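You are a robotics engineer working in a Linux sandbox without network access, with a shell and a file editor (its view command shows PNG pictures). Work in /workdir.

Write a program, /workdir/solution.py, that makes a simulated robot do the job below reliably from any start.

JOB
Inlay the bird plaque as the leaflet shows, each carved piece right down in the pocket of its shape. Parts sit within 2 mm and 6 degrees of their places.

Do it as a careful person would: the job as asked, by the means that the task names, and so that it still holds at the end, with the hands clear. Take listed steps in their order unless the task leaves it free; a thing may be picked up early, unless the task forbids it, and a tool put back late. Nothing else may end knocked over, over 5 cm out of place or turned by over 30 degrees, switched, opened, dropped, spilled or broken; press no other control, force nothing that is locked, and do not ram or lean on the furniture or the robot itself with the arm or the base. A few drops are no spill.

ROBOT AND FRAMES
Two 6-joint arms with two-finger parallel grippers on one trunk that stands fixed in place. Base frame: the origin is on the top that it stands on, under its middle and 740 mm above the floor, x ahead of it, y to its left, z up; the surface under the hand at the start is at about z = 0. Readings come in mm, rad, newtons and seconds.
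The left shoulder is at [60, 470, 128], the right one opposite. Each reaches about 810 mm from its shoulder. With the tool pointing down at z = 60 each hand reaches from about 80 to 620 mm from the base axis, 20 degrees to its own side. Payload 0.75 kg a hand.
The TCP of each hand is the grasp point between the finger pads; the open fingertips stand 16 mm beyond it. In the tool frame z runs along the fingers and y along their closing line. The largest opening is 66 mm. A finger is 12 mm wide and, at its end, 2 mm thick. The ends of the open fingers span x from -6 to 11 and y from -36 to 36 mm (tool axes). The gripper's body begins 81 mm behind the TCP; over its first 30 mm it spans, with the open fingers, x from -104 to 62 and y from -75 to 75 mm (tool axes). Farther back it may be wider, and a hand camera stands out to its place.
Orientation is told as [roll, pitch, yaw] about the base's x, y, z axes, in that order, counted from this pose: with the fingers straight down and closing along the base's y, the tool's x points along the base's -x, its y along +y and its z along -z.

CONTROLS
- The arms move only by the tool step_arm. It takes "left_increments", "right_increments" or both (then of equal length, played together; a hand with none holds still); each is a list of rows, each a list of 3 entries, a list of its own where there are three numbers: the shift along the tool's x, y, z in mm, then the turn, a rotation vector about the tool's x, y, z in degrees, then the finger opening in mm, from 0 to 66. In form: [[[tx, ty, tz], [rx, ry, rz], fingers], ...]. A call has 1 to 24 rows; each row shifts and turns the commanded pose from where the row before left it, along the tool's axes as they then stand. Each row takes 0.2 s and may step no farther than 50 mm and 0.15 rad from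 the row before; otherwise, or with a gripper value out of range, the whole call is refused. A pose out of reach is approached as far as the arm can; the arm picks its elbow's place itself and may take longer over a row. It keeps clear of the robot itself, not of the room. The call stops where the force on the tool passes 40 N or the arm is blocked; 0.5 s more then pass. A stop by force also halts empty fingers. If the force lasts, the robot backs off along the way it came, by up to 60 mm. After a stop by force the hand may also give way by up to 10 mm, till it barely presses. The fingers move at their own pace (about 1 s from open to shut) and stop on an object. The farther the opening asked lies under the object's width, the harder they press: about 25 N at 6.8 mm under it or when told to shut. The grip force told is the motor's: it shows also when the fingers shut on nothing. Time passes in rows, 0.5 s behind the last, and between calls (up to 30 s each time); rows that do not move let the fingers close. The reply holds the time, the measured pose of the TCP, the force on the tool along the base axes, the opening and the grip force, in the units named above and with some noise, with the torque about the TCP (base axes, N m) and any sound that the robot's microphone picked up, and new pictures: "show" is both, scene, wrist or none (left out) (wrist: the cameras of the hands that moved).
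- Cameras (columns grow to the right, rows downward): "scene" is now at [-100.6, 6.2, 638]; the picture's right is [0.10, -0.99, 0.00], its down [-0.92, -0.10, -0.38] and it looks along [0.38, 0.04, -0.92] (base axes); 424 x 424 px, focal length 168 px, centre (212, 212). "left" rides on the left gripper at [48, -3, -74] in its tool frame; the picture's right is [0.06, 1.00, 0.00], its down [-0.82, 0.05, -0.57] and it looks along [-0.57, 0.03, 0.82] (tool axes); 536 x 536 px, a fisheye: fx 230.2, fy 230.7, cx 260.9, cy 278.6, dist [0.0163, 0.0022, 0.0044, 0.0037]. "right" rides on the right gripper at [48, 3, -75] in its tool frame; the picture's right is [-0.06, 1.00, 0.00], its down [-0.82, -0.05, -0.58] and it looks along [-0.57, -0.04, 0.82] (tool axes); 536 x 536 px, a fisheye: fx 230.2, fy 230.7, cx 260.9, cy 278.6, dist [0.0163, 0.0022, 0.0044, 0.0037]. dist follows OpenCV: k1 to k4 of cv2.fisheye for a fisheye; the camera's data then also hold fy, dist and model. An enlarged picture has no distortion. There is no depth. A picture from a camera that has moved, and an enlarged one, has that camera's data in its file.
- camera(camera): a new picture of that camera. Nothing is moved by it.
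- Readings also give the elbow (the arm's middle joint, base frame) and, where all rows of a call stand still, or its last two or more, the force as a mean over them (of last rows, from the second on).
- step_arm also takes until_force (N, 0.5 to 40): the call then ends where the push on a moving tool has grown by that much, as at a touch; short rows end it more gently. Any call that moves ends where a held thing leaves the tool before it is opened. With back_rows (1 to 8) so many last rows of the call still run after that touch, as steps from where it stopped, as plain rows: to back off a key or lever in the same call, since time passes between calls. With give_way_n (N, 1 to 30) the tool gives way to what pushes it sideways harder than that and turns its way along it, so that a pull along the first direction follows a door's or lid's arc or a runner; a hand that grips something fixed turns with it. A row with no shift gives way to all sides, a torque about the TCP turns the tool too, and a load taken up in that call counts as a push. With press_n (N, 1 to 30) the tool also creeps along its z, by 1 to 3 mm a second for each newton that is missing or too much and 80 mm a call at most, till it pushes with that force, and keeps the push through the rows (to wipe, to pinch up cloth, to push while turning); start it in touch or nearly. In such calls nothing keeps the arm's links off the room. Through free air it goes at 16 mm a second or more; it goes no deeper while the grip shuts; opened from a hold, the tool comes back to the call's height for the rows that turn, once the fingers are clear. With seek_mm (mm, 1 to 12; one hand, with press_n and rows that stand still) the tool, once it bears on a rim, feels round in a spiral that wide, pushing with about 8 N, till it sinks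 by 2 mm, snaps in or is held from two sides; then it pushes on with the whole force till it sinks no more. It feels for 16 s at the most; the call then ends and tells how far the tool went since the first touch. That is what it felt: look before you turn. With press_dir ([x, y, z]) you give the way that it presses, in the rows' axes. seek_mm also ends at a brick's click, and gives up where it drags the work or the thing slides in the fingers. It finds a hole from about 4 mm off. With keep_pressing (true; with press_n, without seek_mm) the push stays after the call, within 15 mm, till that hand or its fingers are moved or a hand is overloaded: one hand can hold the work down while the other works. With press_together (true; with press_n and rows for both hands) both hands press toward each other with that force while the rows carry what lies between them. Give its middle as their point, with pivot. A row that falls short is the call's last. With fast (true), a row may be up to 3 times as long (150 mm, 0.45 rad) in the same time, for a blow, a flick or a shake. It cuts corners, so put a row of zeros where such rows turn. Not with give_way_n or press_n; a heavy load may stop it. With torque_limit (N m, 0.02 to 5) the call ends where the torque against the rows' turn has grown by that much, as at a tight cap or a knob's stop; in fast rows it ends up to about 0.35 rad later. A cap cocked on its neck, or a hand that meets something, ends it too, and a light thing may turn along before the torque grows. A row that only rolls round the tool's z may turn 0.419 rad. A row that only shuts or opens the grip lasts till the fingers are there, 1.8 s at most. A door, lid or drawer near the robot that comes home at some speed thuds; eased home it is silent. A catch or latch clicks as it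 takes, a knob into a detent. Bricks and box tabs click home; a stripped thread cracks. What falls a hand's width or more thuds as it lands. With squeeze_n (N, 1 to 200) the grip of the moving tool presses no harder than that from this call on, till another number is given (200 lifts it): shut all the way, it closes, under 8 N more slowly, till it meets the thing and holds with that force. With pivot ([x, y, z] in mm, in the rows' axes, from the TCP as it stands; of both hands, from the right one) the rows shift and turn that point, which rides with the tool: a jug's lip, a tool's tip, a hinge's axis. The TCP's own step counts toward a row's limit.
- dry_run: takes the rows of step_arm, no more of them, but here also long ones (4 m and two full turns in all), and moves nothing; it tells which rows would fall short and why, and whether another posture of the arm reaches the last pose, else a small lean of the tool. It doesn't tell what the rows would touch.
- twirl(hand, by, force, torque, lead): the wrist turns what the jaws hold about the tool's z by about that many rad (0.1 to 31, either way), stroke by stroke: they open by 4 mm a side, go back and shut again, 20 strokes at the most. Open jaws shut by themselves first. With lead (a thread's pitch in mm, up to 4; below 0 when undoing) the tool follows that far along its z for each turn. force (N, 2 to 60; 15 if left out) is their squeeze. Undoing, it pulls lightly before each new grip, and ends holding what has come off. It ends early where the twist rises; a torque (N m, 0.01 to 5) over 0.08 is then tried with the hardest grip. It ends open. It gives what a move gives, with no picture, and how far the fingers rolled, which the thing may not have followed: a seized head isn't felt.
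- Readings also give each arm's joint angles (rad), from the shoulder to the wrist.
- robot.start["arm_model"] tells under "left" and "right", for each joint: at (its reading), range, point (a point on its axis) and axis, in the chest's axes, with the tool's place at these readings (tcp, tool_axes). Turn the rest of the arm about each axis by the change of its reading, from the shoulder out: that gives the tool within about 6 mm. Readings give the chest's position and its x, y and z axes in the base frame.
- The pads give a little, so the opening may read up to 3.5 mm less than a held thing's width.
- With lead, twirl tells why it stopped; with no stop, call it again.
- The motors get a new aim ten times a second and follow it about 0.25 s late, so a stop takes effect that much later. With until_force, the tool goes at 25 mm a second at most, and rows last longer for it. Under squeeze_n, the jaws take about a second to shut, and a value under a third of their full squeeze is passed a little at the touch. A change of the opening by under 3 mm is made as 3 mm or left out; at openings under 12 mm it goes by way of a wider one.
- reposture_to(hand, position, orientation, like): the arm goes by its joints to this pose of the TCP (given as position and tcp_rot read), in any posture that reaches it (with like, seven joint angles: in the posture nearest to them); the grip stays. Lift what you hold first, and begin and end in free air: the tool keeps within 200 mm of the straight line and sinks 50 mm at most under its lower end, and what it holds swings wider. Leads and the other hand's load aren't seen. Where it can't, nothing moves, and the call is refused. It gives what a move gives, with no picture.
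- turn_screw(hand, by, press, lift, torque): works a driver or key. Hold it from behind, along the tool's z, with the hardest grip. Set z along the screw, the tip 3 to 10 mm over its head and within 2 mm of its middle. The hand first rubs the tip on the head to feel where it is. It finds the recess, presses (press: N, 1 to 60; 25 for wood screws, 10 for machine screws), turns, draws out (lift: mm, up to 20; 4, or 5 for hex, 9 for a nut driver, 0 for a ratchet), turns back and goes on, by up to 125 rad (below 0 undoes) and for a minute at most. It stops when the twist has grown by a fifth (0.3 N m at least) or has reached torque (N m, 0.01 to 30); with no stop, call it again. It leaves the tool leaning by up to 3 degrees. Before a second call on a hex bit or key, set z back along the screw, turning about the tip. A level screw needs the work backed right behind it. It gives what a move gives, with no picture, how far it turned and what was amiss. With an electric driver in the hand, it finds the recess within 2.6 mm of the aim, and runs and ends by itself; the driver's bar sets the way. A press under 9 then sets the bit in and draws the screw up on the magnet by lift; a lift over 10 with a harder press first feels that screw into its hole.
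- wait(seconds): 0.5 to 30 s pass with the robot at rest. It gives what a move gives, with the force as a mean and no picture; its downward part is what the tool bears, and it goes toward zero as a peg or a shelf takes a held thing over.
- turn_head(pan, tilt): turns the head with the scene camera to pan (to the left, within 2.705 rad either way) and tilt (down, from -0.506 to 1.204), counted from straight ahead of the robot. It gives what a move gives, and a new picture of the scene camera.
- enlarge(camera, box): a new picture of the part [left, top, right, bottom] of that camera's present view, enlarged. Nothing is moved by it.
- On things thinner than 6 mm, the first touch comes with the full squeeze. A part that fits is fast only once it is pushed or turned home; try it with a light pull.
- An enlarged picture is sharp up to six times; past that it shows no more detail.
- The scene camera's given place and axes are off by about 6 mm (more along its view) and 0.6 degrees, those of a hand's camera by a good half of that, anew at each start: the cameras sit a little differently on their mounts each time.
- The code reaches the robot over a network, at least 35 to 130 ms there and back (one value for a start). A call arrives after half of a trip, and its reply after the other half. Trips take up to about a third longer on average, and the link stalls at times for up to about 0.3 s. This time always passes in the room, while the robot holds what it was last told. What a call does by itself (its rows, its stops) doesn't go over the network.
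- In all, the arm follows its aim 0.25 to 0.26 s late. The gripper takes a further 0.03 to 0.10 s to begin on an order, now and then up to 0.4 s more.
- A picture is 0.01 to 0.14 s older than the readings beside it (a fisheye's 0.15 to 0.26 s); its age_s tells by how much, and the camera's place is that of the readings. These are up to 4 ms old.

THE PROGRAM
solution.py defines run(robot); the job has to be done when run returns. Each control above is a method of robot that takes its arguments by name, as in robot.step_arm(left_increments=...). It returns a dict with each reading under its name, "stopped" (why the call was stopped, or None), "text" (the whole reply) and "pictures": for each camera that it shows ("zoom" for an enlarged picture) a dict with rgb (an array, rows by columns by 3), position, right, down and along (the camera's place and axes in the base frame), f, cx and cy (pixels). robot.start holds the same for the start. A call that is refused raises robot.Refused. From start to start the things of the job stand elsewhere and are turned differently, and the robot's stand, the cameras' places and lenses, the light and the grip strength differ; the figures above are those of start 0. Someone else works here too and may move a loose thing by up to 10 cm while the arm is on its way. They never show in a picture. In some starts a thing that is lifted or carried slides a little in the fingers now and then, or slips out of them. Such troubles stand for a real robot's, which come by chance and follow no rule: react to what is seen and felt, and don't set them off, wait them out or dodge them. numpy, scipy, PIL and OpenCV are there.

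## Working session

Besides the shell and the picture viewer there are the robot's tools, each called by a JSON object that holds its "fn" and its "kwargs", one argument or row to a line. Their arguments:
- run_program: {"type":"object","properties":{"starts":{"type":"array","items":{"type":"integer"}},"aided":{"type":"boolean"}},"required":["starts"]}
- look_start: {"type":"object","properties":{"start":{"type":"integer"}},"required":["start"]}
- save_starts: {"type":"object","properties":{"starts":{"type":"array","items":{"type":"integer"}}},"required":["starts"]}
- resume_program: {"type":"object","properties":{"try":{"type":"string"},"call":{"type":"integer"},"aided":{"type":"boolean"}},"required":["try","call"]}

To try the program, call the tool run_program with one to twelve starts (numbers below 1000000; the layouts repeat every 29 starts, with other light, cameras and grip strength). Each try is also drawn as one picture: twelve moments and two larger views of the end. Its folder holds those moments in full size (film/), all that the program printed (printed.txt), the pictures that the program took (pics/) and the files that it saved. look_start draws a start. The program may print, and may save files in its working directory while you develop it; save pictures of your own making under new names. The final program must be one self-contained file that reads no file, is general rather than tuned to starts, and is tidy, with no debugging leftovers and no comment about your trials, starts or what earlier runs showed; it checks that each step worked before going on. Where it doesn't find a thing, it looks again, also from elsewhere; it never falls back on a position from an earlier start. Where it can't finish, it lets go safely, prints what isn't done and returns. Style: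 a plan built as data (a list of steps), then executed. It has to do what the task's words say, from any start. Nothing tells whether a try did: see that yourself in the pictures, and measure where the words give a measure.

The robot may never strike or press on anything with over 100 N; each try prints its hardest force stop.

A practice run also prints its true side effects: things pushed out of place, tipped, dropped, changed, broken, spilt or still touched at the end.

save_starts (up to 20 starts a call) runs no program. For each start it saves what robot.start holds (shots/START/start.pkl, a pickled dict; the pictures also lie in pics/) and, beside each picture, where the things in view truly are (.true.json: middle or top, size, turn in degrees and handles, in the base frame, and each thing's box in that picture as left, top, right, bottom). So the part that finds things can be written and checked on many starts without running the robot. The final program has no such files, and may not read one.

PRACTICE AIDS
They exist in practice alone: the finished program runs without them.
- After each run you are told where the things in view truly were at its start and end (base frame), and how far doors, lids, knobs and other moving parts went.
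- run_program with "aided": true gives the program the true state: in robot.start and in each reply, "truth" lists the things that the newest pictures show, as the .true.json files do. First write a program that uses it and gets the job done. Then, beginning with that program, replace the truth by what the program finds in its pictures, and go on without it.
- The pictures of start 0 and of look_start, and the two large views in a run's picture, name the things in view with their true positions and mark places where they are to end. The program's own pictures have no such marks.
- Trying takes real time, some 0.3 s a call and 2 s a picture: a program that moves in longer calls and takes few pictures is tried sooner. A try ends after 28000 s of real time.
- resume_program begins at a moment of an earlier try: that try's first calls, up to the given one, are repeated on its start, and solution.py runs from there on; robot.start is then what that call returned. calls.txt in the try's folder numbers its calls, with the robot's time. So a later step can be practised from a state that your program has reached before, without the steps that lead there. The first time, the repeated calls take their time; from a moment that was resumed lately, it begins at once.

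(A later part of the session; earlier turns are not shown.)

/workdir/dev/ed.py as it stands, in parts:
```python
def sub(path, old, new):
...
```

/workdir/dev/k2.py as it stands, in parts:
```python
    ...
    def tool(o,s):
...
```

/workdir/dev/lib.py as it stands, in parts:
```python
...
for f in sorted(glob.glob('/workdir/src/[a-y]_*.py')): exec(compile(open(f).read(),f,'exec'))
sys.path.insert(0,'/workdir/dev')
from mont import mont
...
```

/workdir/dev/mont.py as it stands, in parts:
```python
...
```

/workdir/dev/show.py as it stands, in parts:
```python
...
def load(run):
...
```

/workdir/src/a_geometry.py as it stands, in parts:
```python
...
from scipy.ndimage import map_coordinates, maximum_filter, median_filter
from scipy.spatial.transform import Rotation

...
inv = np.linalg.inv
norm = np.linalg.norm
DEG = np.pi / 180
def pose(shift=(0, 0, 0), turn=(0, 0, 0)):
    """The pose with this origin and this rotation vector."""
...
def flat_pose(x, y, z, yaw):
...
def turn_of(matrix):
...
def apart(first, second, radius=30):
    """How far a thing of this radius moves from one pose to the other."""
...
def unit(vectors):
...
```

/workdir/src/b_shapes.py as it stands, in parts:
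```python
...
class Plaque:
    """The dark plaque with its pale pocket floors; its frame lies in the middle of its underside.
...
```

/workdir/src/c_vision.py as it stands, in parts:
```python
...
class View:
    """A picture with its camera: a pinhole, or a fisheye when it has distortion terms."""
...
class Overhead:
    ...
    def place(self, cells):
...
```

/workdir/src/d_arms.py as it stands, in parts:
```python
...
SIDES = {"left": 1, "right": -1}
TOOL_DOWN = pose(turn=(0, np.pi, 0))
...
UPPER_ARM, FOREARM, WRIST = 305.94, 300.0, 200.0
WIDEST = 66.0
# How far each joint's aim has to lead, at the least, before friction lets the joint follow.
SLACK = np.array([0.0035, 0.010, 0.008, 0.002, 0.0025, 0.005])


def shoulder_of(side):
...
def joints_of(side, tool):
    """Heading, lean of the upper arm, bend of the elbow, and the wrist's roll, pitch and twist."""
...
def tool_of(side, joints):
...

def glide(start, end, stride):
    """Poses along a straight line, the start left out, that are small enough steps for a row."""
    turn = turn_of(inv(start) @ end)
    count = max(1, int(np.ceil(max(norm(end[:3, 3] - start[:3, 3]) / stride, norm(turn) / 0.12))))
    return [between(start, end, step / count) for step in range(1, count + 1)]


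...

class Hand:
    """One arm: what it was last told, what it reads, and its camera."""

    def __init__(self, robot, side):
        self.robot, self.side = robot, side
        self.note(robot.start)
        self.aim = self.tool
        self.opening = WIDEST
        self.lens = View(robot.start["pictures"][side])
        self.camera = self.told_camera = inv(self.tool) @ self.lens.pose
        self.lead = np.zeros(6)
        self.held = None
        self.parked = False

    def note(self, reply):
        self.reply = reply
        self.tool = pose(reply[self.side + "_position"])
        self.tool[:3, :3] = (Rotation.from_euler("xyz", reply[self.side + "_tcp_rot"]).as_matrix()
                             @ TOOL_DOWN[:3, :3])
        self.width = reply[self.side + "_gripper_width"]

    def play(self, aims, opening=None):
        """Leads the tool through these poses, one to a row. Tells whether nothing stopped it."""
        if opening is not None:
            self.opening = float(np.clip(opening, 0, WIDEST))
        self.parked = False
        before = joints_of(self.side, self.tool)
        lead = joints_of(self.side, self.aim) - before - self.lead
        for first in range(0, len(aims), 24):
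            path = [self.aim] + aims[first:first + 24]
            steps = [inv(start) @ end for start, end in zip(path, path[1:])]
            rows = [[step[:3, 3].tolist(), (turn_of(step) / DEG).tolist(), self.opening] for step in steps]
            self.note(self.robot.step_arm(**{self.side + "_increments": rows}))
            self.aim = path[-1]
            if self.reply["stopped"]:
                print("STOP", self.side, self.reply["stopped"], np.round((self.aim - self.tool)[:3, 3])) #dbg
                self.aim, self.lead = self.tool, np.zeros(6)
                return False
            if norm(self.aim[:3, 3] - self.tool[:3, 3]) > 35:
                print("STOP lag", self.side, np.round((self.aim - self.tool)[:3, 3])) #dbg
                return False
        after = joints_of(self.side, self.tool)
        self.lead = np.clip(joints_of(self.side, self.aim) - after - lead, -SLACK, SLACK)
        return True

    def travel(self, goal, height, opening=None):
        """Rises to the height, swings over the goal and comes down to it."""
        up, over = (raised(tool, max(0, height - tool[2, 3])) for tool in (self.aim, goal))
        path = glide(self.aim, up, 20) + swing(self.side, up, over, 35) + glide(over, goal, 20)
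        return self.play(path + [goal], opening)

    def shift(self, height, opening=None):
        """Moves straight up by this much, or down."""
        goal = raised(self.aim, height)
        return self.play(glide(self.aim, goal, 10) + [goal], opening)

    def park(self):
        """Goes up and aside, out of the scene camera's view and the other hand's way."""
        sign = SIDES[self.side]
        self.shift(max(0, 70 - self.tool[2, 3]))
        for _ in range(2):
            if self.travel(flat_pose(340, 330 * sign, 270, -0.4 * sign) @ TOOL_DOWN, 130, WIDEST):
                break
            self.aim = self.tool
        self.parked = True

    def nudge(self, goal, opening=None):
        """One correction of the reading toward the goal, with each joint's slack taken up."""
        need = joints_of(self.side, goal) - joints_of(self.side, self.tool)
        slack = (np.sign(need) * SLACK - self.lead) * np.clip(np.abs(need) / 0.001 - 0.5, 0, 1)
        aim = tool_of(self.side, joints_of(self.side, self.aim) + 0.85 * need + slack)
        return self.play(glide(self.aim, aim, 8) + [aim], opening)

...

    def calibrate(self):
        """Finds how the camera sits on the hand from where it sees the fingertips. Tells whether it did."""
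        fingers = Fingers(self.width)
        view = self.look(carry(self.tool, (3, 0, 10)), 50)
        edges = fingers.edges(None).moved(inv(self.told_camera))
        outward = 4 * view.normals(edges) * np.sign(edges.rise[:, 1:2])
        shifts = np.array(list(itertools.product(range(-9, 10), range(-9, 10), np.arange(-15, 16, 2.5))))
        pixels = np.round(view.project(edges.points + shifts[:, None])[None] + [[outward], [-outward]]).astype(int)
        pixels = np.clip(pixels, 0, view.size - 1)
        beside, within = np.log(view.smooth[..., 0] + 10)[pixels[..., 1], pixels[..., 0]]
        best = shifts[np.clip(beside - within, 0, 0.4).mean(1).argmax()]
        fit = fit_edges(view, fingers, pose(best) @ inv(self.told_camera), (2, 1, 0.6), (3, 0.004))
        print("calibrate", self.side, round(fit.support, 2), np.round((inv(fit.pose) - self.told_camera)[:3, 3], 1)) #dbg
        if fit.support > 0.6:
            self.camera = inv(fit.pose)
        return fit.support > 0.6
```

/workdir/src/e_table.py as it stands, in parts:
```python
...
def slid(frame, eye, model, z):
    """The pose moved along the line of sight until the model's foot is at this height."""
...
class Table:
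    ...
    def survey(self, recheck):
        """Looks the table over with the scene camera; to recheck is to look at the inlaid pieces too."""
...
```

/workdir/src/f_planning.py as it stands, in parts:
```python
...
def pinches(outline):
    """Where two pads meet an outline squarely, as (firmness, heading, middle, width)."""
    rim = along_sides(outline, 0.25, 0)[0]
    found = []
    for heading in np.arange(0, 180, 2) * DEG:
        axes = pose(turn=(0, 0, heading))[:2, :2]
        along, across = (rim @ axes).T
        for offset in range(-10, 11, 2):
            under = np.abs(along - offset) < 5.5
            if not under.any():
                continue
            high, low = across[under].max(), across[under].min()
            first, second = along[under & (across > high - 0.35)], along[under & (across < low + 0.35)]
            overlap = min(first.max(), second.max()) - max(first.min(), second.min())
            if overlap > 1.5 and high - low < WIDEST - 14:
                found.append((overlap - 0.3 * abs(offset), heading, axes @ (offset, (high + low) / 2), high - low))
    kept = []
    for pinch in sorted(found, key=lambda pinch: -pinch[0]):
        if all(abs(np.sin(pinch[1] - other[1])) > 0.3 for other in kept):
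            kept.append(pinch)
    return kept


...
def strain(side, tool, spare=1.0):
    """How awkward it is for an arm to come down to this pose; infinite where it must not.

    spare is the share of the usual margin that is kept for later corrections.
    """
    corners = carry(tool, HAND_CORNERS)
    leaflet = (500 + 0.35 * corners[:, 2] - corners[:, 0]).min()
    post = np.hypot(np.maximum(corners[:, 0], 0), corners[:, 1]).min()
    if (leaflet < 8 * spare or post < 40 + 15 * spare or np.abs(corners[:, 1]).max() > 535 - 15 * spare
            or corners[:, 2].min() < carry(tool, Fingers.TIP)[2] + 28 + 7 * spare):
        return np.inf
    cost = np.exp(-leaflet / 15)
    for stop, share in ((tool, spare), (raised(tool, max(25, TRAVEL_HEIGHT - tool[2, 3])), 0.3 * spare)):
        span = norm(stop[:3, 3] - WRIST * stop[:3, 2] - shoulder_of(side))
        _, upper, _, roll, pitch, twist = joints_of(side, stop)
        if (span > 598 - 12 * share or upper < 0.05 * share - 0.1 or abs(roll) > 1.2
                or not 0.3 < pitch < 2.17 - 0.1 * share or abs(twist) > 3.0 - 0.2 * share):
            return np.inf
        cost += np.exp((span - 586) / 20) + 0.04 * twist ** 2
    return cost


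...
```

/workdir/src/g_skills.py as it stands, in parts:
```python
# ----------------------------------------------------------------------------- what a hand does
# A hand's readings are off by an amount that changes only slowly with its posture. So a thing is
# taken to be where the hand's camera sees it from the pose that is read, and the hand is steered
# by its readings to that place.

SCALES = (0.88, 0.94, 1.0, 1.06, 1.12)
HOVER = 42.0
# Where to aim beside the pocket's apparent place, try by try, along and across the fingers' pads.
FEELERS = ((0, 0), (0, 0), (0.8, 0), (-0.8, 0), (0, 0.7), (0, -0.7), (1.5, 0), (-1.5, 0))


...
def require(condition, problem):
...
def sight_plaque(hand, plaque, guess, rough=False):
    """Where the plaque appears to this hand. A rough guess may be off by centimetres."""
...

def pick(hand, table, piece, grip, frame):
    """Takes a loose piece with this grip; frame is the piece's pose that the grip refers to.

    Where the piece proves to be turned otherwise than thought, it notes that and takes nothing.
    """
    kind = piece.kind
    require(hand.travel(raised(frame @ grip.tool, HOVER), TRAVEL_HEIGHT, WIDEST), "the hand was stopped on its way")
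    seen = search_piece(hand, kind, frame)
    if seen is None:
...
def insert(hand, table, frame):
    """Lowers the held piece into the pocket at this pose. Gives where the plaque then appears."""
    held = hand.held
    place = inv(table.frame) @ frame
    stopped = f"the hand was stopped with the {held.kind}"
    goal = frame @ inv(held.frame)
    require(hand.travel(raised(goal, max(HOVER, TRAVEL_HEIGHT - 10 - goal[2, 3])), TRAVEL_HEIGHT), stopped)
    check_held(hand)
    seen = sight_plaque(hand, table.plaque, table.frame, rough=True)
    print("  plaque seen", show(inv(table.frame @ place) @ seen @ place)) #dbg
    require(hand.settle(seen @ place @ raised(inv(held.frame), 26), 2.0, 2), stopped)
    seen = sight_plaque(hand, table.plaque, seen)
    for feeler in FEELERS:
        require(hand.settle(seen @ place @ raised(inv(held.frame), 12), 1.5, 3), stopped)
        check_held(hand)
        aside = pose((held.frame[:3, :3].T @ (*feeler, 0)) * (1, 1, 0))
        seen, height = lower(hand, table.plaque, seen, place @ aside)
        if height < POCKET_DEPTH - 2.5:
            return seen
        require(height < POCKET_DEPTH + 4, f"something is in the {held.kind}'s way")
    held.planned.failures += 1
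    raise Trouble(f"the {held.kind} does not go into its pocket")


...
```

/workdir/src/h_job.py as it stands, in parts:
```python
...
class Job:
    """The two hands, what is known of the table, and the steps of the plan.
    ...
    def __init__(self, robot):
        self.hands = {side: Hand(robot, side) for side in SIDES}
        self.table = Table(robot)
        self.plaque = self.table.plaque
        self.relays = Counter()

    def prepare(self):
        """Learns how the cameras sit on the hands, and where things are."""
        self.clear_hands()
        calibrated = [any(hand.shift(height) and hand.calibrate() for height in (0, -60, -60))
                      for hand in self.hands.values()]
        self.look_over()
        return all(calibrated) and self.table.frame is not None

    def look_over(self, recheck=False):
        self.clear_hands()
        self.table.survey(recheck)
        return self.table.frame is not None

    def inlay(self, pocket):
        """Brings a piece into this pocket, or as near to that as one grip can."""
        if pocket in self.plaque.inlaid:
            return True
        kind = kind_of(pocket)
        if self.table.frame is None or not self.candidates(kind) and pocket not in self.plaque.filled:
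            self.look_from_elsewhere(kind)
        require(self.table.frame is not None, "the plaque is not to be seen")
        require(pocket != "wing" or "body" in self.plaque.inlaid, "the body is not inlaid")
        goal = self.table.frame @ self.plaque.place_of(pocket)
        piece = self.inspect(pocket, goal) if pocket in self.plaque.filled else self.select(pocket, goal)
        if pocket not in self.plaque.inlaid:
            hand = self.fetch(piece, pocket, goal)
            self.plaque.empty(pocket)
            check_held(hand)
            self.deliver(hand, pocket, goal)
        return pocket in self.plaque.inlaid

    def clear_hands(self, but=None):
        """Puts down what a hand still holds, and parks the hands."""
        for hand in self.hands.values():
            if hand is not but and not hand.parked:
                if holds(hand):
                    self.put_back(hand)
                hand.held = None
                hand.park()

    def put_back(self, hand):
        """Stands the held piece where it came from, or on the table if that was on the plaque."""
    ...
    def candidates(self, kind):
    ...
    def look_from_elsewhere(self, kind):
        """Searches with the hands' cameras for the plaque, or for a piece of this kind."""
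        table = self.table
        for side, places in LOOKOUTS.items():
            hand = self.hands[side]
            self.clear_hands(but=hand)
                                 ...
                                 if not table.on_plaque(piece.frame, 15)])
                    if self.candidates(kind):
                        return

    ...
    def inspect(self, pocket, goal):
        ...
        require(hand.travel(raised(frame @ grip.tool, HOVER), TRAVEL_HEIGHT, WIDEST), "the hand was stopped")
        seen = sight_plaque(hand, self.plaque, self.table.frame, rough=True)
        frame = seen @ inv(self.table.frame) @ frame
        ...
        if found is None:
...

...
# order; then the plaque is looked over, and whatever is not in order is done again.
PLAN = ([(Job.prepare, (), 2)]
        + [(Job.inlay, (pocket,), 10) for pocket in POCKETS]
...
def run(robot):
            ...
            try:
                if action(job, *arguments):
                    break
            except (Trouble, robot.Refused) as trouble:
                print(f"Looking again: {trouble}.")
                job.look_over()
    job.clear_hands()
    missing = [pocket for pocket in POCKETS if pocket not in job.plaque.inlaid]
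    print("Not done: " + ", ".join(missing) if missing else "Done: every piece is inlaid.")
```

```bash
cd /workdir && grep -B7 "Looking again: the plaque" runs/016_start49/log.txt | cut -c1-120 | grep -v "refit" | head -40; grep "fit plaque" runs/016_start49/log.txt | awk '{printf "%s:%s ", $4,$5}' | sed 's/_left/l/g; s/_right/r/g'; grep calibrate runs/016_start49/log.txt; python3 dev/show.py 3 420 016_start49 481 548 617 692 726 726p
```

```text
#473   held short leaf 0.85 moved [-0.00 0.02 -0.01 | -0.0 0.1 0.0] width 23.4 24.7
#474   fit plaque 474_left 0.60 144
#474   plaque seen [-1.26 5.96 14.34 | -1.4 -6.4 2.7]
#477   fit plaque 477_left 0.79 184
#480   held short leaf 0.85 moved [0.00 0.02 0.01 | 0.2 0.2 0.0] width 23.4 24.7
#481   fit plaque 481_left 0.54 109
#481 Looking again: the plaque is not where it was.
--
#542   held short leaf 0.88 moved [0.36 -0.19 1.47 | -0.3 0.8 0.8] width 23.4 24.7
#544   held short leaf 0.83 moved [0.07 0.01 0.11 | -0.1 -0.7 0.2] width 23.4 24.7
#545   fit plaque 545_left 0.60 113
#545   plaque seen [-2.54 0.10 -4.43 | -4.7 -2.3 0.6]
#548   fit plaque 548_left 0.52 139
#548 Looking again: the plaque is not where it was.
--
#611   held short leaf 0.9 moved [0.02 -0.31 0.91 | -0.2 0.3 0.4] width 23.4 24.7
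#613   held short leaf 0.85 moved [0.04 0.02 0.06 | 0.1 -0.3 0.0] width 23.4 24.7
#614   fit plaque 614_left 0.78 192
#614   plaque seen [-0.08 4.29 -0.09 | 6.4 -2.1 1.9]
#617   fit plaque 617_left 0.60 156
#617 Looking again: the plaque is not where it was.
--
#682   over grip [4.55 -4.27 2.26 | -0.4 0.3 -0.3]
#686   at grip [0.51 0.17 0.16 | -0.0 0.1 0.1]
#689   held berry 0.78 moved [-0.85 -0.39 0.39 | -0.4 0.8 -0.0] width 17.0 18.0
#691   held berry 0.81 moved [0.12 0.01 0.17 | 0.1 -0.1 0.0] width 17.0 18.0
#692   fit plaque 692_left 0.46 226
#692 Looking again: the plaque is not where it was.
--
#714   over grip [4.21 -2.99 3.15 | 0.1 0.0 -0.0]
#720   at grip [-0.47 -0.83 -0.57 | -0.0 -0.1 -0.2]
#723   held berry 0.81 moved [-0.54 -0.38 -0.32 | -0.2 0.8 0.0] width 17.0 18.0
#725   held berry 0.81 moved [0.07 0.02 0.07 | -0.0 0.1 0.0] width 17.0 18.0
#726   fit plaque 726_left 0.46 229
#726 Looking again: the plaque is not where it was.
028l:0.96 031l:0.96 034l:0.96 038l:0.96 046l:0.95 063l:0.97 066l:0.97 071l:0.96 075l:0.88 079l:0.89 087l:0.87 105l:0.98 108l:0.95 113l:0.91 117l:0.96 121l:0.96 125l:0.97 129l:0.96 136l:0.90 155l:0.93 158l:0.92 163l:0.91 167l:0.91 171l:0.90 175l:0.91 179l:0.89 183l:0.90 187l:0.90 195l:0.89 224r:0.89 227r:0.85 232r:0.78 236r:0.75 240r:0.75 244r:0.74 252r:0.85 267r:0.89 270r:0.86 275r:0.88 279r:0.88 283r:0.90 289r:0.92 308r:0.92 311r:0.97 314r:0.91 318r:0.89 322r:0.94 326r:0.94 333r:0.90 347r:0.82 350r:0.77 355r:0.76 359r:0.76 363r:0.76 367r:0.78 371r:0.71 379r:0.75 397r:0.85 400r:0.79 403r:0.79 407r:0.77 411r:0.78 415r:0.78 419r:0.78 424r:0.81 474l:0.60 477l:0.79 481l:0.54 545l:0.60 548l:0.52 614l:0.78 617l:0.60 646l:0.82 649l:0.78 654l:0.77 658l:0.75 662l:0.75 666l:0.74 670l:0.73 676l:0.83 692l:0.46 726l:0.46 760l:0.81 763l:0.74 766l:0.70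 770l:0.73 774l:0.75 778l:0.72 782l:0.72 788l:0.76 807l:0.92 810l:0.87 815l:0.89 819l:0.87 823l:0.89 827l:0.88 831l:0.87 837l:0.90 #6 calibrate left 0.97 [ 1.9 -2.3  2.1]
#8 calibrate right 0.95 [ 5.2  3.  -4. ]
```

View /workdir/pics/m.png

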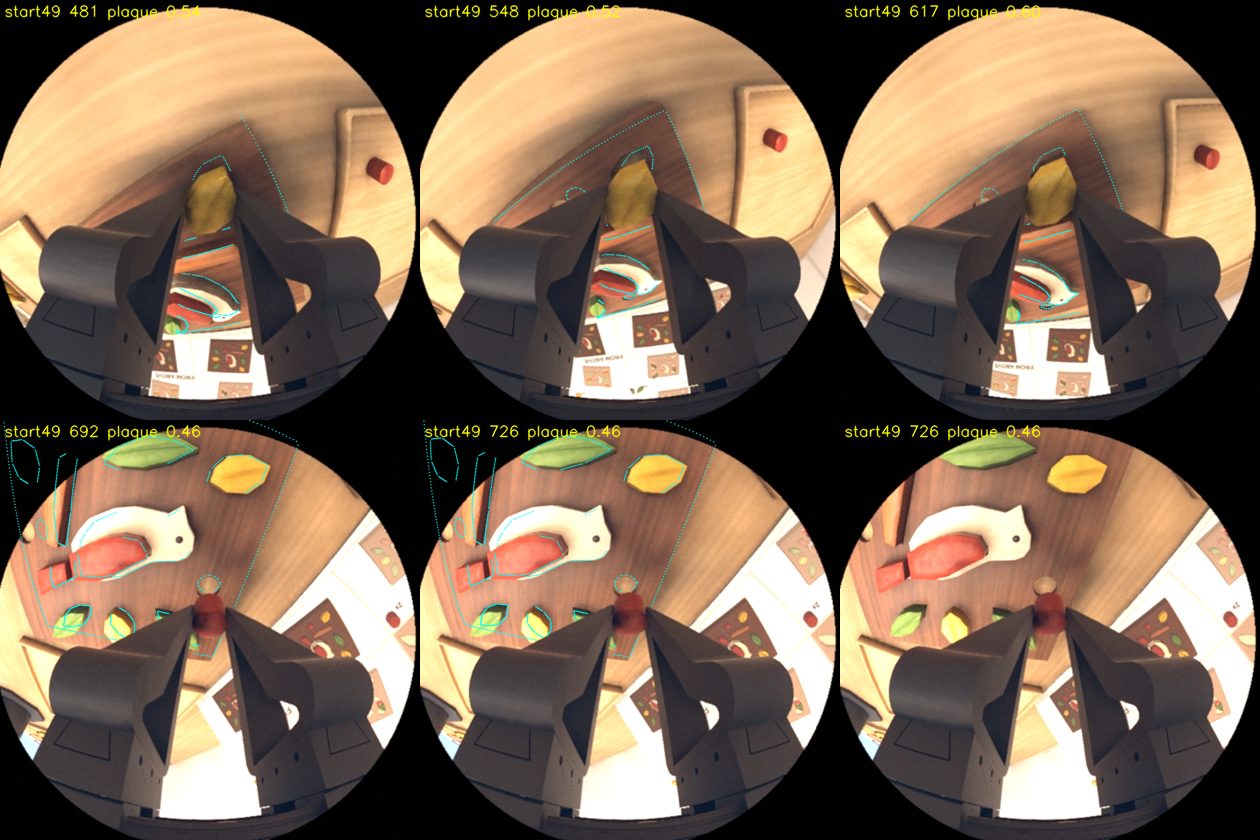

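```bash
cd /workdir && cat > dev/j1.py <<'EOF'
"""how well do joint offsets explain the plaque sightings? predictive test"""
from lib import *
from show import load
from scipy.optimize import least_squares
def data(run):
    C,N,P=load(run); out=[]; plaque=None
    for n in N:
        if n['what']=='survey' and n['support']>.8:
            plaque=slid(n['cam']@n['pose'],n['cam'][:3,3],Plaque(),0)
        if n['what']=='plaque' and n['hand']:
            h=n['hand']; tool=n['cam']@inv(h['camera'])
            out.append(dict(side=h['side'],tool=tool,seen=h['camera']@n['pose'],s=n['support'],c=n['count'],plaque=plaque,tag=n['tag'],held=h['held']))
    return out
def true_tool(side,tool,p):
    return tool_of(side,joints_of(side,tool)+p[:6])@inv(tool_of(side,joints_of(side,tool)))@tool@pose((0,0,0),p[6:9])
def res1(d,p):
    T=true_tool(d['side'],d['tool'],p)
    pl=d['plaque']@flat_pose(p[9],p[10],0,p[11])
    e=inv(T)@pl@inv(d['seen'])
    return np.concatenate([e[:3,3],turn_of(e)/DEG])
prior=np.array([.03]*6+[.01]*3+[8,8,.02])
def fit(D):
    f=lambda p: np.concatenate([res1(d,p)/[1.5,1.5,1.5,.6,.6,.6] for d in D]+[p/prior])
    return least_squares(f,np.zeros(12),x_scale=prior).x
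for run in sys.argv[1:]:
    D=data(run)
    for side in SIDES:
        S=[d for d in D if d['side']==side]
        # groups: first sighting of each insertion
        firsts=[i for i,d in enumerate(S) if d['held'] and (i==0 or not S[i-1]['held'] or apart(S[i-1]['tool'],d['tool'])>60)]
        raw=[];pred=[]
        for i in firsts[1:]:
            if S[i]['s']<.75: continue
            past=[d for d in S[:i] if d['s']>.8][::3]
            if not past: continue
            p=fit(past); raw.append(res1(S[i],np.zeros(12))); pred.append(res1(S[i],p))
        good=[d for d in S if d['s']>.8][::2]; p=fit(good); r=np.array([res1(d,p) for d in good])
        rms=lambda a: np.sqrt((np.array(a)**2).mean(0)).round(1)
        print(run,side[0],'raw',rms(raw),'pred',rms(pred),'fit',rms(r),'dq',(p[:6]/DEG).round(1))
EOF
cd dev && python3 j1.py 016_start49 016_start35 016_start40 016_start41 016_start43 016_start53 016_start54 2>&1 | tr -s ' '
```

```text
016_start49 l raw [3.2 4.3 2.5 5.2 4.6 1.2] pred [0.6 0.8 0.5 0.8 0.2 0.1] fit [0.4 0.5 0.4 0.2 0.1 0.1] dq [-2. 0.6 -0.3 6.6 0.3 -1.3]
016_start49 r raw [9.2 9.8 1.9 1.3 1.5 4. ] pred [2. 1.7 0.5 0.5 0.6 0.2] fit [0.4 0.3 0.3 0.2 0.1 0.1] dq [ 0.6 -0.1 -0.2 1.5 -0.9 -3.6]
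016_start35 l raw [10.1 13.1 1.9 1.2 1. 0.9] pred [0.5 0.6 0.3 0.2 0.1 0.1] fit [0.3 0.5 0.3 0.1 0.1 0.2] dq [ 0.4 0.3 -0.5 -0.2 -1.3 0.4]
016_start35 r raw [16.4 21.4 3. 2.1 2.2 1. ] pred [0.7 1.1 0.7 0.6 0.3 0.4] fit [0.5 0.5 0.8 0.2 0.2 0.2] dq [-1.6 0.2 -0.6 -0. 3.3 -0.8]
016_start40 l raw [3.9 3.7 2.1 1.4 1.4 1.6] pred [0.7 0.5 0.4 0.3 0.3 0.1] fit [0.3 0.2 0.3 0.1 0.1 0. ] dq [-0.8 0.1 0.3 2. -0.2 0.7]
016_start40 r raw [7.2 9.2 1.8 1.8 2.5 1.8] pred [0.6 0.8 0.6 0.2 0.3 0.2] fit [0.4 0.4 0.4 0.1 0.1 0.1] dq [ 0.7 -0. 0.1 0.4 -2.8 1.8]
016_start41 l raw [7.4 7.6 2.2 2.1 2. 3.6] pred [0.5 0.9 0.5 0.2 0.1 0.1] fit [0.4 0.4 0.3 0.1 0.1 0.1] dq [ 1.6 -0.5 0.7 -3. 1. -1.4]
016_start41 r raw [5.9 5.8 3.1 2. 1.7 2.4] pred [0.5 1.1 0.5 0.5 0.3 0.1] fit [0.4 0.4 0.3 0.2 0.1 0.1] dq [ 0.3 0.2 -0.1 -2.4 0.6 -0.9]
016_start43 l raw [8.1 6.4 1.5 0.2 0.2 0.3] pred [0.8 1. 0.6 0.1 0.2 0.3] fit [0.7 0.7 0.4 0.1 0.1 0.3] dq [ 0.8 0.1 0.1 -0.1 0. 0.4]
016_start43 r raw [12.3 10.5 1.7 1.7 1.8 2.3] pred [0.5 0.5 0.8 0.3 0.6 0.3] fit [0.5 0.3 0.5 0.2 0.2 0.1] dq [ 0.1 0.2 -0.7 0.7 -1.9 1.6]
016_start53 l raw [9.9 7.6 3.8 0.2 0.3 2.4] pred [1. 1.1 0.6 0.4 0.3 0.2] fit [0.5 0.3 0.2 0.1 0. 0.1] dq [ 0.3 0.4 -0.4 0. 0.1 -2.1]
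016_start53 r raw [ 6.7 17.1 3.3 1.5 2. 3.2] pred [1.2 0.3 0.5 0.2 0.3 0.2] fit [0.6 0.4 0.3 0.1 0.2 0.2] dq [-1.9 0. 0.1 2.8 1.4 1. ]
016_start54 l raw [ 9.2 12.6 4.6 3.3 2.8 0.9] pred [0.2 0.7 0.4 0.2 0.3 0.1] fit [0.4 0.2 0.2 0.1 0.1 0.1] dq [-0.2 0.5 -0.4 4. 1.8 -1.2]
016_start54 r raw [ 9.2 11.3 3.8 2.8 2.2 3.1] pred [0.3 0.6 0.8 0.5 0.1 0.1] fit [0.3 0.3 0.5 0.4 0.1 0.1] dq [ 0.2 0.4 -0.3 -3.5 1.2 -1.3]
```

```bash
cd /workdir && sed -n '/^#15 /,/^#34 /p' runs/016_start46/log.txt | cut -c1-150 | grep -v cand | head -20; python3 - <<'EOF'
import sys; sys.path.insert(0,'dev')
from lib import *
from show import load
for run,r in (('016_start46',range(24,31)),('015_start38',range(488,495))):
  C,N,P=load(run)
  for i in r:
    n,k,o=C[i]
    if n=='step_arm':
        s='left' if 'left_increments' in k else 'right'
        print(i+1,s,len(k[s+'_increments']),k[s+'_increments'][-1][2],o[s+'_position'],o[s+'_tcp_rot'],o[s+'_gripper_width'],o[s+'_grip_force'],o['clock'],[l for l in o['text'].split('\n') if 'sound' in l or 'heard' in l])
print(sorted(load('016_start46')[2])[8:24])
print(load('016_start46')[0][0][2].keys())
m=pickle.load(open('shots/0/start.pkl','rb'))['arm_model']['left']
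print([j['range'] for j in (m['joints'] if 'joints' in m else [])] or m)
EOF
python3 dev/show.py 3 420 016_start46 27 31p 35p 39p 015_start38 496p 500p
```

```text
#15   fit survey 014_zoom 1.00 512
#15 survey (array([345.,  13.]), 177) [array([370., 308.]), array([ 365., -263.])] [('berry', [251.0, 317.0, 6.0], 0.72), ('berry', [276.0, 219.0, 6.0
#15 ===== body
#17 survey (array([345.,  13.]), 177) [array([370., 308.]), array([ 365., -263.])] [('berry', [251.0, 317.0, 6.0], 0.72), ('berry', [276.0, 219.0, 6.0
#17  grip left 0.2 10 width 44 at [406. 361.   6.]
#19   fit search body 019_zoom 0.90 143
#19   seen body [9.09 -4.56 0.48 | -0.7 0.9 -0.9]
#22   fit refit body 022_zoom 0.96 253
#22   over grip [-0.64 1.72 0.44 | 0.3 0.8 0.0]
#24   at grip [-0.05 -0.22 -0.63 | -0.4 0.1 -0.3]
#27   fit refit body 027_zoom 0.97 246
#27   held body 0.97 moved [-0.16 0.22 0.00 | 0.4 0.4 0.2] width 43.4 43.8
#28 STOP left stopped in row 5 (left hand): the held thing left the tool; the commanded pose is now the measured one [ -58. -309.  -10.]
#28 Looking again: the hand was stopped with the body.
#33   fit survey 032_zoom 1.00 511
#33 survey (array([345.,  13.]), 177) [array([370., 308.]), array([ 365., -263.])] [('berry', [276.0, 219.0, 6.0], 0.73), ('berry', [251.0, 317.0, 6.0
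#35 survey (array([345.,  13.]), 177) [array([370., 308.]), array([ 365., -263.])] [('berry', [276.0, 219.0, 6.0], 0.73), ('berry', [251.0, 317.0, 6.0
#37 survey (array([345.,  13.]), 177) [array([370., 308.]), array([ 365., -263.])] [('berry', [276.0, 219.0, 6.0], 0.73), ('berry', [251.0, 317.0, 6.0
#39 survey (array([345.,  13.]), 177) [array([370., 308.]), array([ 365., -263.])] [('berry', [276.0, 219.0, 6.0], 0.73), ('berry', [251.0, 317.0, 6.0
#43 survey (array([345.,  13.]), 177) [array([370., 308.]), array([ 365., -263.])] [('berry', [276.0, 219.0, 6.0], 0.73), ('berry', [251.0, 317.0, 6.0
25 left 2 0.0 [401.0, 352.7, 31.1] [0.028, -0.181, 0.276] 43.4 23.0 30.9 []
26 left 4 0.0 [394.5, 356.2, 45.4] [0.049, -0.161, 0.272] 43.4 22.7 32.4 []
28 left 17 0.0 [412.4, 308.5, 99.5] [0.032, -0.162, 0.08] 0.0 13.3 34.1 []
29 left 2 0.0 [412.6, 308.4, 99.3] [0.033, -0.162, 0.08] 0.0 13.3 35.0 []
30 left 9 66.0 [338.7, 329.0, 264.3] [0.005, 0.016, -0.398] 66.0 0.0 37.4 []
489 right 2 0.0 [297.2, -335.3, 29.6] [-0.028, 0.043, 1.569] 23.4 32.6 534.6 []
490 right 4 0.0 [291.3, -339.7, 47.5] [-0.009, 0.058, 1.566] 23.4 32.7 536.0 []
492 right 19 0.0 [162.2, 2.5, 62.2] [-0.018, 0.002, 1.689] 0.0 19.2 540.7 []
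493 right 2 0.0 [161.5, 0.3, 63.3] [-0.011, 0.014, 1.69] 0.0 19.0 541.7 []
494 right 18 66.0 [343.1, -328.3, 263.7] [0.016, 0.005, 0.41] 65.9 0.0 545.9 []
[27, 31, 32, 33, 35, 37, 39, 43, 45, 47, 50, 51, 52, 54, 56, 58]
dict_keys(['stopped', 'text', 'clock', 'left_position', 'left_tcp_rot', 'left_contact_force', 'left_mean force', 'left_torque', 'left_gripper_width', 'left_grip_force', 'left_joint angles', 'left_elbow', 'right_position', 'right_tcp_rot', 'right_contact_force', 'right_mean force', 'right_torque', 'right_gripper_width', 'right_grip_force', 'right_joint angles', 'right_elbow', "left joints allow a turn about the tool's z of", 'chest position', 'chest axes', 'head pan, tilt', 'pictures'])
{'at': [0.90391, 0.30596, 0.0, 1.04406, 0.00122, 1.81514, 0.89745], 'range': [[-3.05433, 3.05433], [-1.81514, 1.22173], [0.0, 0.0], [0.03491, 3.10669], [-3.05433, 3.05433], [-1.8326, 2.19911], [-3.05433, 3.05433]], 'point': [[60.0, 470.0, -48.0], [60.0, 470.0, 0.0], [60.0, 470.0, 0.0], [151.0, 354.4, 268.2], [271.7, 201.0, 312.0], [332.1, 124.4, 333.9], [330.4, 126.2, 229.2]], 'axis': [[0.0, 0.0, -1.0], [0.7858, 0.6185, 0.0], [0.0, 0.0, 0.0], [0.7858, 0.6185, 0.0], [-0.6035, 0.7667, -0.219], [0.7859, 0.6183, -0.0011], [0.0155, -0.0179, 0.9997]], 'slides': [False, False, False, False, False, False, False], 'tcp': [329.0, 127.9, 134.2], 'tool_axes': [[-0.9999, 0.0058, 0.0148], [0.0061, 0.9998, 0.0178], [-0.0147, 0.0179, -0.9997]]}
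```

View /workdir/pics/m.png

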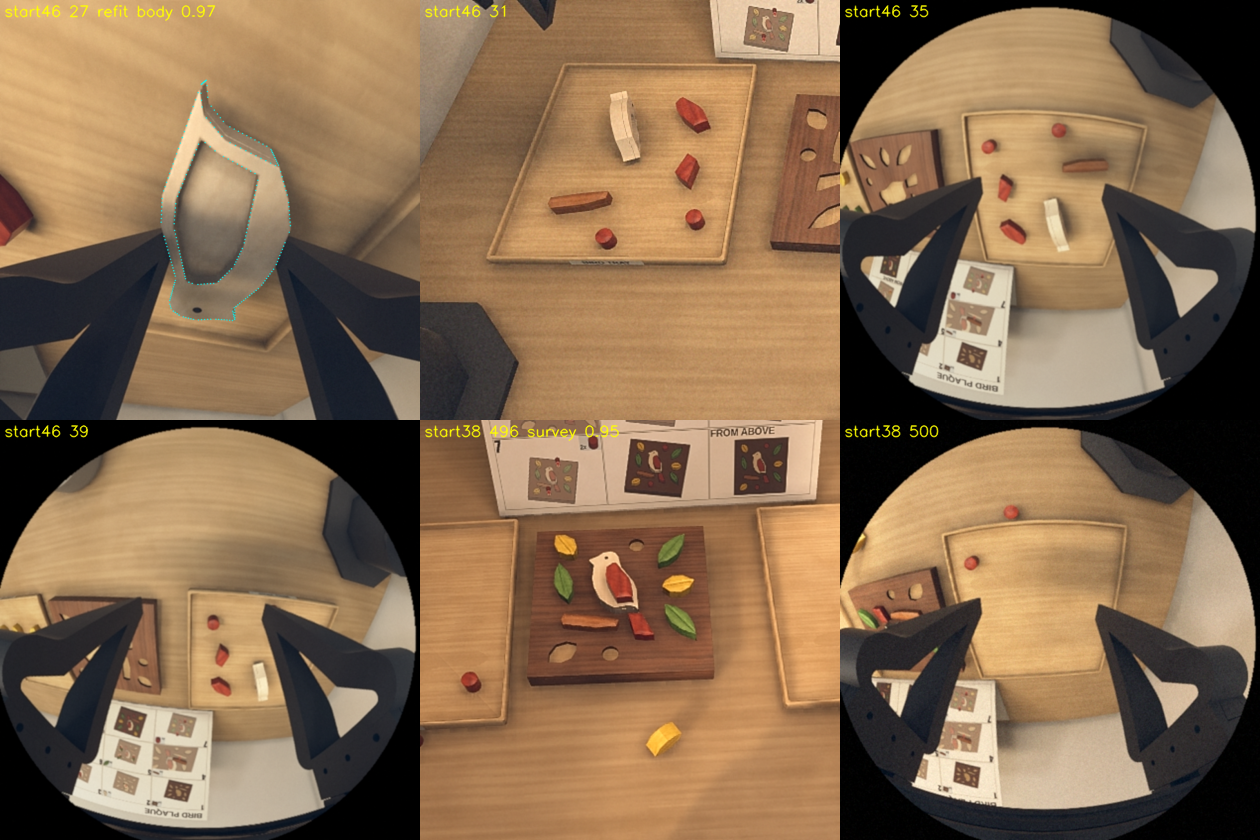

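```bash
cd /workdir && cp -r src src_v1 && cat > /tmp/e.py <<'EOF'
import sys; sys.path.insert(0,'/workdir/dev')
from ed import sub
sub('src/a_geometry.py','from scipy.spatial.transform','from scipy.optimize import least_squares\nfrom scipy.spatial.transform')
sub('src/f_planning.py','''            if overlap > 1.5 and high - low < WIDEST - 14:
                found.append((overlap - 0.3 * abs(offset), heading, axes @ (offset, (high + low) / 2), high - low))''',
'''            firmness = overlap - 0.3 * abs(offset)
            if firmness > 2 and high - low < WIDEST - 14:
                found.append((firmness, heading, axes @ (offset, (high + low) / 2), high - low))''')
sub('src/f_planning.py','span > 598 - 12 * share','span > REACH - 12 * share')
sub('src/d_arms.py','''WIDEST = 66.0
''','''REACH = 598.0
WIDEST = 66.0
''')
sub('src/d_arms.py','''def glide(start''','''def within_reach(side, tool):
    """The pose, drawn level toward the shoulder as far as the arm would otherwise fall short."""
    wrist = tool[:3, 3] - WRIST * tool[:3, 2] - shoulder_of(side)
    excess = norm(wrist[:2]) - np.sqrt(max(REACH ** 2 - wrist[2] ** 2, 0))
    return pose(-max(excess, 0) * unit(wrist * (1, 1, 0))) @ tool


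def corrected(side, reading, offsets):
    """Where the tool is at this reading, given the offsets of six joints and of the shoulder's x and y."""
    return pose((*offsets[6:], 0)) @ tool_of(side, joints_of(side, reading) + offsets[:6])


def reading_for(side, tool, offsets):
    return tool_of(side, joints_of(side, within_reach(side, pose((*-offsets[6:], 0)) @ tool)) - offsets[:6])


def glide(start''')
s=open('/workdir/src/d_arms.py').read()
a=s.index('class Hand:'); b=s.index('    def travel(')
s=s[:a]+'''class Hand:
    """One arm: what it was last told, what it reads, and its camera.

    tool and aim are the reading and the command, both corrected by the arm's offsets.
    """

    def __init__(self, robot, side):
        self.robot, self.side = robot, side
        self.offsets, self.lead = np.zeros(8), np.zeros(6)
        self.note(robot.start)
        self.command, self.opening = self.reading, WIDEST
        self.lens = View(robot.start["pictures"][side])
        self.camera = self.told_camera = inv(self.reading) @ self.lens.pose
        self.held = None
        self.parked = False
        self.knocks = 0

    @property
    def tool(self):
        return corrected(self.side, self.reading, self.offsets)

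    @property
    def aim(self):
        return corrected(self.side, self.command, self.offsets)

    def note(self, reply):
        self.reply = reply #dbg
        self.reading = pose(reply[self.side + "_position"])
        self.reading[:3, :3] = (Rotation.from_euler("xyz", reply[self.side + "_tcp_rot"]).as_matrix()
                                @ TOOL_DOWN[:3, :3])
        self.width = reply[self.side + "_gripper_width"]

    def play(self, aims, opening=None):
        """Leads the tool through these poses, one to a row. Tells whether nothing stopped it."""
        if opening is not None:
            self.opening = float(np.clip(opening, 0, WIDEST))
        self.parked = False
        lead = joints_of(self.side, self.command) - joints_of(self.side, self.reading) - self.lead
        commands = [within_reach(self.side, reading_for(self.side, aim, self.offsets)) for aim in aims]
        for first in range(0, len(commands), 24):
            path = [self.command] + commands[first:first + 24]
            steps = [inv(start) @ end for start, end in zip(path, path[1:])]
            rows = [[step[:3, 3].tolist(), (turn_of(step) / DEG).tolist(), self.opening] for step in steps]
            reply = self.robot.step_arm(**{self.side + "_increments": rows})
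            self.note(reply)
            self.command = path[-1]
            if reply["stopped"] or "out of reach" in reply["text"]:
                print("STOP", self.side, reply["stopped"], np.round((self.aim - self.tool)[:3, 3])) #dbg
                self.knocks += "force" in (reply["stopped"] or "")
                self.command, self.lead = self.reading, np.zeros(6)
                return False
            if norm(self.command[:3, 3] - self.reading[:3, 3]) > 35:
                print("STOP lag", self.side, np.round((self.aim - self.tool)[:3, 3])) #dbg
                return False
        self.lead = np.clip(joints_of(self.side, self.command) - joints_of(self.side, self.reading) - lead,
                            -SLACK, SLACK)
        return True

'''+s[b:]
a=s.index('    def park('); b=s.index('    def nudge(')
s=s[:a]+'''    def park(self):
        """Goes up and aside, out of the scene camera's view and the other hand's way. Tells whether it did."""
        sign = SIDES[self.side]
        goal = flat_pose(340, 330 * sign, 270, -0.4 * sign) @ TOOL_DOWN
        self.shift(max(0, 70 - self.tool[2, 3]))
        self.parked = any(self.travel(goal, height, WIDEST) for height in (130, 200, 100))
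        return self.parked

'''+s[b:]
s=s.replace('''    def calibrate(self):
        """Finds how''','''    def calibrate_arm(self, sightings, frame):
        """Finds the offsets by which sightings, as (reading, pose in the tool's frame), show a thing at this pose."""
        def errors(offsets):
            offs = [inv(corrected(self.side, reading, offsets)) @ frame @ inv(seen) for reading, seen in sightings]
            return np.concatenate([np.append(off[:3, 3], turn_of(off) / (0.4 * DEG)) for off in offs]
                                  + [offsets / USUAL_OFFSETS])

        self.offsets = least_squares(errors, self.offsets, x_scale=USUAL_OFFSETS, loss="soft_l1").x
        print("offsets", self.side, (self.offsets[:6] / DEG).round(1), self.offsets[6:].round(1), errors(self.offsets)[:-8].round(1).tolist()) #dbg

    def calibrate_camera(self):
        """Finds how''')
s=s.replace('''SLACK = np.array([0.0035, 0.010, 0.008, 0.002, 0.0025, 0.005])
''','''SLACK = np.array([0.0035, 0.010, 0.008, 0.002, 0.0025, 0.005])
USUAL_OFFSETS = np.array([0.015, 0.01, 0.01, 0.04, 0.04, 0.04, 10, 10])
''')
open('/workdir/src/d_arms.py','w').write(s)

sub('src/g_skills.py','''# A hand's readings are off by an amount that changes only slowly with its posture. So a thing is
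# taken to be where the hand's camera sees it from the pose that is read, and the hand is steered
# by its readings to that place.
''','''# Even when corrected, a hand's readings are a little off, by an amount that changes only slowly with
# its posture. So a thing is taken to be where the hand's camera sees it from the pose that is read,
# and the hand is steered by its readings to that place.
''')
sub('src/g_skills.py','''def pick(hand''','''def calibrate(hand, table):
    """Learns how the camera sits on the hand, then the arm's offsets from several looks at the plaque."""
    require(any(hand.shift(height) and hand.calibrate_camera() for height in (0, -60, -60)),
            "the fingertips do not show")
    sign, sightings = SIDES[hand.side], []
    for back, aside, yaw, lean in VANTAGES:
        tool = (flat_pose(*(table.frame[:2, 3] + (-back, sign * aside)), 110, sign * yaw * DEG)
                @ TOOL_DOWN @ pose(turn=(0, lean * DEG, 0)))
        require(hand.travel(tool, 110, WIDEST), "the hand was stopped")
        seen = sight_plaque(hand, table.plaque, table.frame, rough=True)
        sightings.append((hand.reading, inv(hand.tool) @ seen))
        hand.calibrate_arm(sightings, table.frame)


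def pick(hand''')
sub('src/g_skills.py','''HOVER = 42.0
''','''HOVER = 42.0
# Where a hand looks at the plaque from to learn its offsets: back, toward its own side, yaw and lean.
VANTAGES = ((30, 150, -40, 0), (10, 50, -130, 0), (90, 0, 10, 0), (50, 30, -60, 20))
''')
sub('src/g_skills.py','''    seen = sight_plaque(hand, table.plaque, table.frame, rough=True)
    print("  plaque seen"''','''    seen = sight_plaque(hand, table.plaque, table.frame)
    print("  plaque seen"''')
sub('src/h_job.py','seen = sight_plaque(hand, self.plaque, self.table.frame, rough=True)','seen = sight_plaque(hand, self.plaque, self.table.frame)')
sub('src/h_job.py','''        """Learns how the cameras sit on the hands, and where things are."""
        self.clear_hands()
        calibrated = [any(hand.shift(height) and hand.calibrate() for height in (0, -60, -60))
                      for hand in self.hands.values()]
        self.look_over()
        return all(calibrated) and self.table.frame is not None

    def look_over(self, recheck=False):
        self.clear_hands()
        self.table.survey(recheck)
''','''        """Learns how far off this hand's readings are."""
        hand = self.hands[side]
        self.find_plaque()
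        self.clear_hands(but=hand)
        hand.park()
        calibrate(hand, self.table)
        return True

    def find_plaque(self):
        if self.table.frame is None:
            self.look_from_elsewhere(None)
        require(self.table.frame is not None, "the plaque is not to be seen")

    def look_over(self, recheck=False):
        self.clear_hands()
        self.table.survey(recheck)
        self.surveyed = True
''')
sub('src/h_job.py','def prepare(self):','def prepare(self, side):')
sub('src/h_job.py','''        self.relays = Counter()
''','''        self.relays = Counter()
        self.surveyed = False
''')
sub('src/h_job.py','''        if self.table.frame is None or not self.candidates(kind) and pocket not in self.plaque.filled:
            self.look_from_elsewhere(kind)
        require(self.table.frame is not None, "the plaque is not to be seen")
        require(pocket != "wing" or "body" in self.plaque.inlaid, "the body is not inlaid")
''','''        require(pocket != "wing" or "body" in self.plaque.inlaid, "the body is not inlaid")
        self.find_plaque()
        if not self.candidates(kind) and pocket not in self.plaque.filled:
            self.look_from_elsewhere(kind)
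''')
sub('src/h_job.py','''                hand.park()

    def put_back''','''                require(hand.park(), f"the {hand.side} hand cannot get out of the way")

    def put_back''')
sub('src/h_job.py','if self.candidates(kind):\n                        return','if kind is None or self.candidates(kind):\n                        return')
sub('src/h_job.py','PLAN = ([(Job.prepare, (), 2)]','PLAN = ([(Job.prepare, (side,), 2) for side in SIDES]')
sub('src/h_job.py','''            try:
                if action(job, *arguments):
                    break
            except (Trouble, robot.Refused) as trouble:
                print(f"Looking again: {trouble}.")
                job.look_over()
    job.clear_hands()
''','''            if sum(hand.knocks for hand in job.hands.values()) > 5:
                break
            try:
                if not job.surveyed:
                    job.look_over()
                if action(job, *arguments):
                    break
            except (Trouble, robot.Refused) as trouble:
                print(f"Looking again: {trouble}.")
                job.surveyed = False
    job.clear_hands()
''')
EOF
python3 /tmp/e.py && dev/build.sh && cd dev && python3 - <<'EOF'
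from lib import *
from show import load
for side,sign in SIDES.items():
  for px,py in ((281,10),(364,37),(364,9),(300,35)):
    out=[]
    for back,aside,yaw,lean in VANTAGES:
        tool=flat_pose(px-back,py+sign*aside,110,sign*yaw*DEG)@TOOL_DOWN@pose(turn=(0,lean*DEG,0))
        span=norm(tool[:3,3]-WRIST*tool[:3,2]-shoulder_of(side)); t=within_reach(side,tool)
        out.append('%d %s %.1f'%(span,joints_of(side,t)[3:].round(1),strain(side,t,0)))
    print(side,out)
# span of the row that fell short
C=load('016_start36')[0]
class R: start=pickle.load(open('/workdir/shots/7/start.pkl','rb'))
h=Hand(R,'left'); h.note(C[349][2]); T=h.reading
for r in C[350][1]['left_increments'][:3]:
    T=T@pose(r[0],np.array(r[1])*DEG); print(T[:3,3],norm(T[:3,3]-WRIST*T[:3,2]-shoulder_of('left')))
print(C[351][2]['text'].split('\n')[9])
EOF
```

```text
left ['407 [ 0.   1.2 -0.3] 0.0', '495 [-0.   1.3  1.2] 0.1', '511 [ 0.   1.4 -1.5] 0.2', '557 [-0.   1.8 -0.1] 0.6']
left ['433 [ 0.   1.2 -0.1] 0.0', '515 [-0.   1.4  1.4] 0.2', '516 [ 0.   1.4 -1.3] 0.2', '570 [0.  1.9 0. ] 1.2']
left ['452 [ 0.   1.2 -0.2] 0.0', '537 [-0.   1.4  1.3] 0.4', '539 [ 0.   1.4 -1.3] 0.4', '593 [0. 2. 0.] inf']
left ['398 [ 0.   1.2 -0.2] 0.0', '483 [-0.   1.3  1.2] 0.1', '494 [ 0.   1.3 -1.4] 0.2', '542 [-0.   1.8 -0.1] 0.3']
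right ['422 [-0.   1.2  0.3] 0.0', '512 [ 0.   1.4 -1.2] 0.2', '529 [-0.   1.4  1.5] 0.3', '574 [0.1 1.9 0.1] 1.4']
right ['485 [-0.   1.3  0.2] 0.0', '573 [ 0.   1.6 -1.3] 1.5', '579 [-0.   1.6  1.3] 2.0', '632 [0. 2. 0.] inf']
right ['465 [-0.   1.3  0.2] 0.0', '551 [ 0.   1.5 -1.3] 0.6', '555 [-0.   1.5  1.3] 0.7', '608 [0. 2. 0.] inf']
right ['450 [-0.   1.2  0.3] 0.0', '541 [ 0.   1.4 -1.2] 0.4', '557 [-0.   1.5  1.5] 0.8', '603 [0.  2.  0.1] inf']
[ 295.49 -172.56   88.7 ] 602.9964618042071
[ 295.47 -172.91  108.01] 607.8624935459563
[ 295.46 -173.27  127.31] 613.2979259966716
left hand out of reach, approached as far as the arm can: row 2 (row 2: the arm is stretched; short by 11.0 mm and 0.0 rad)
```

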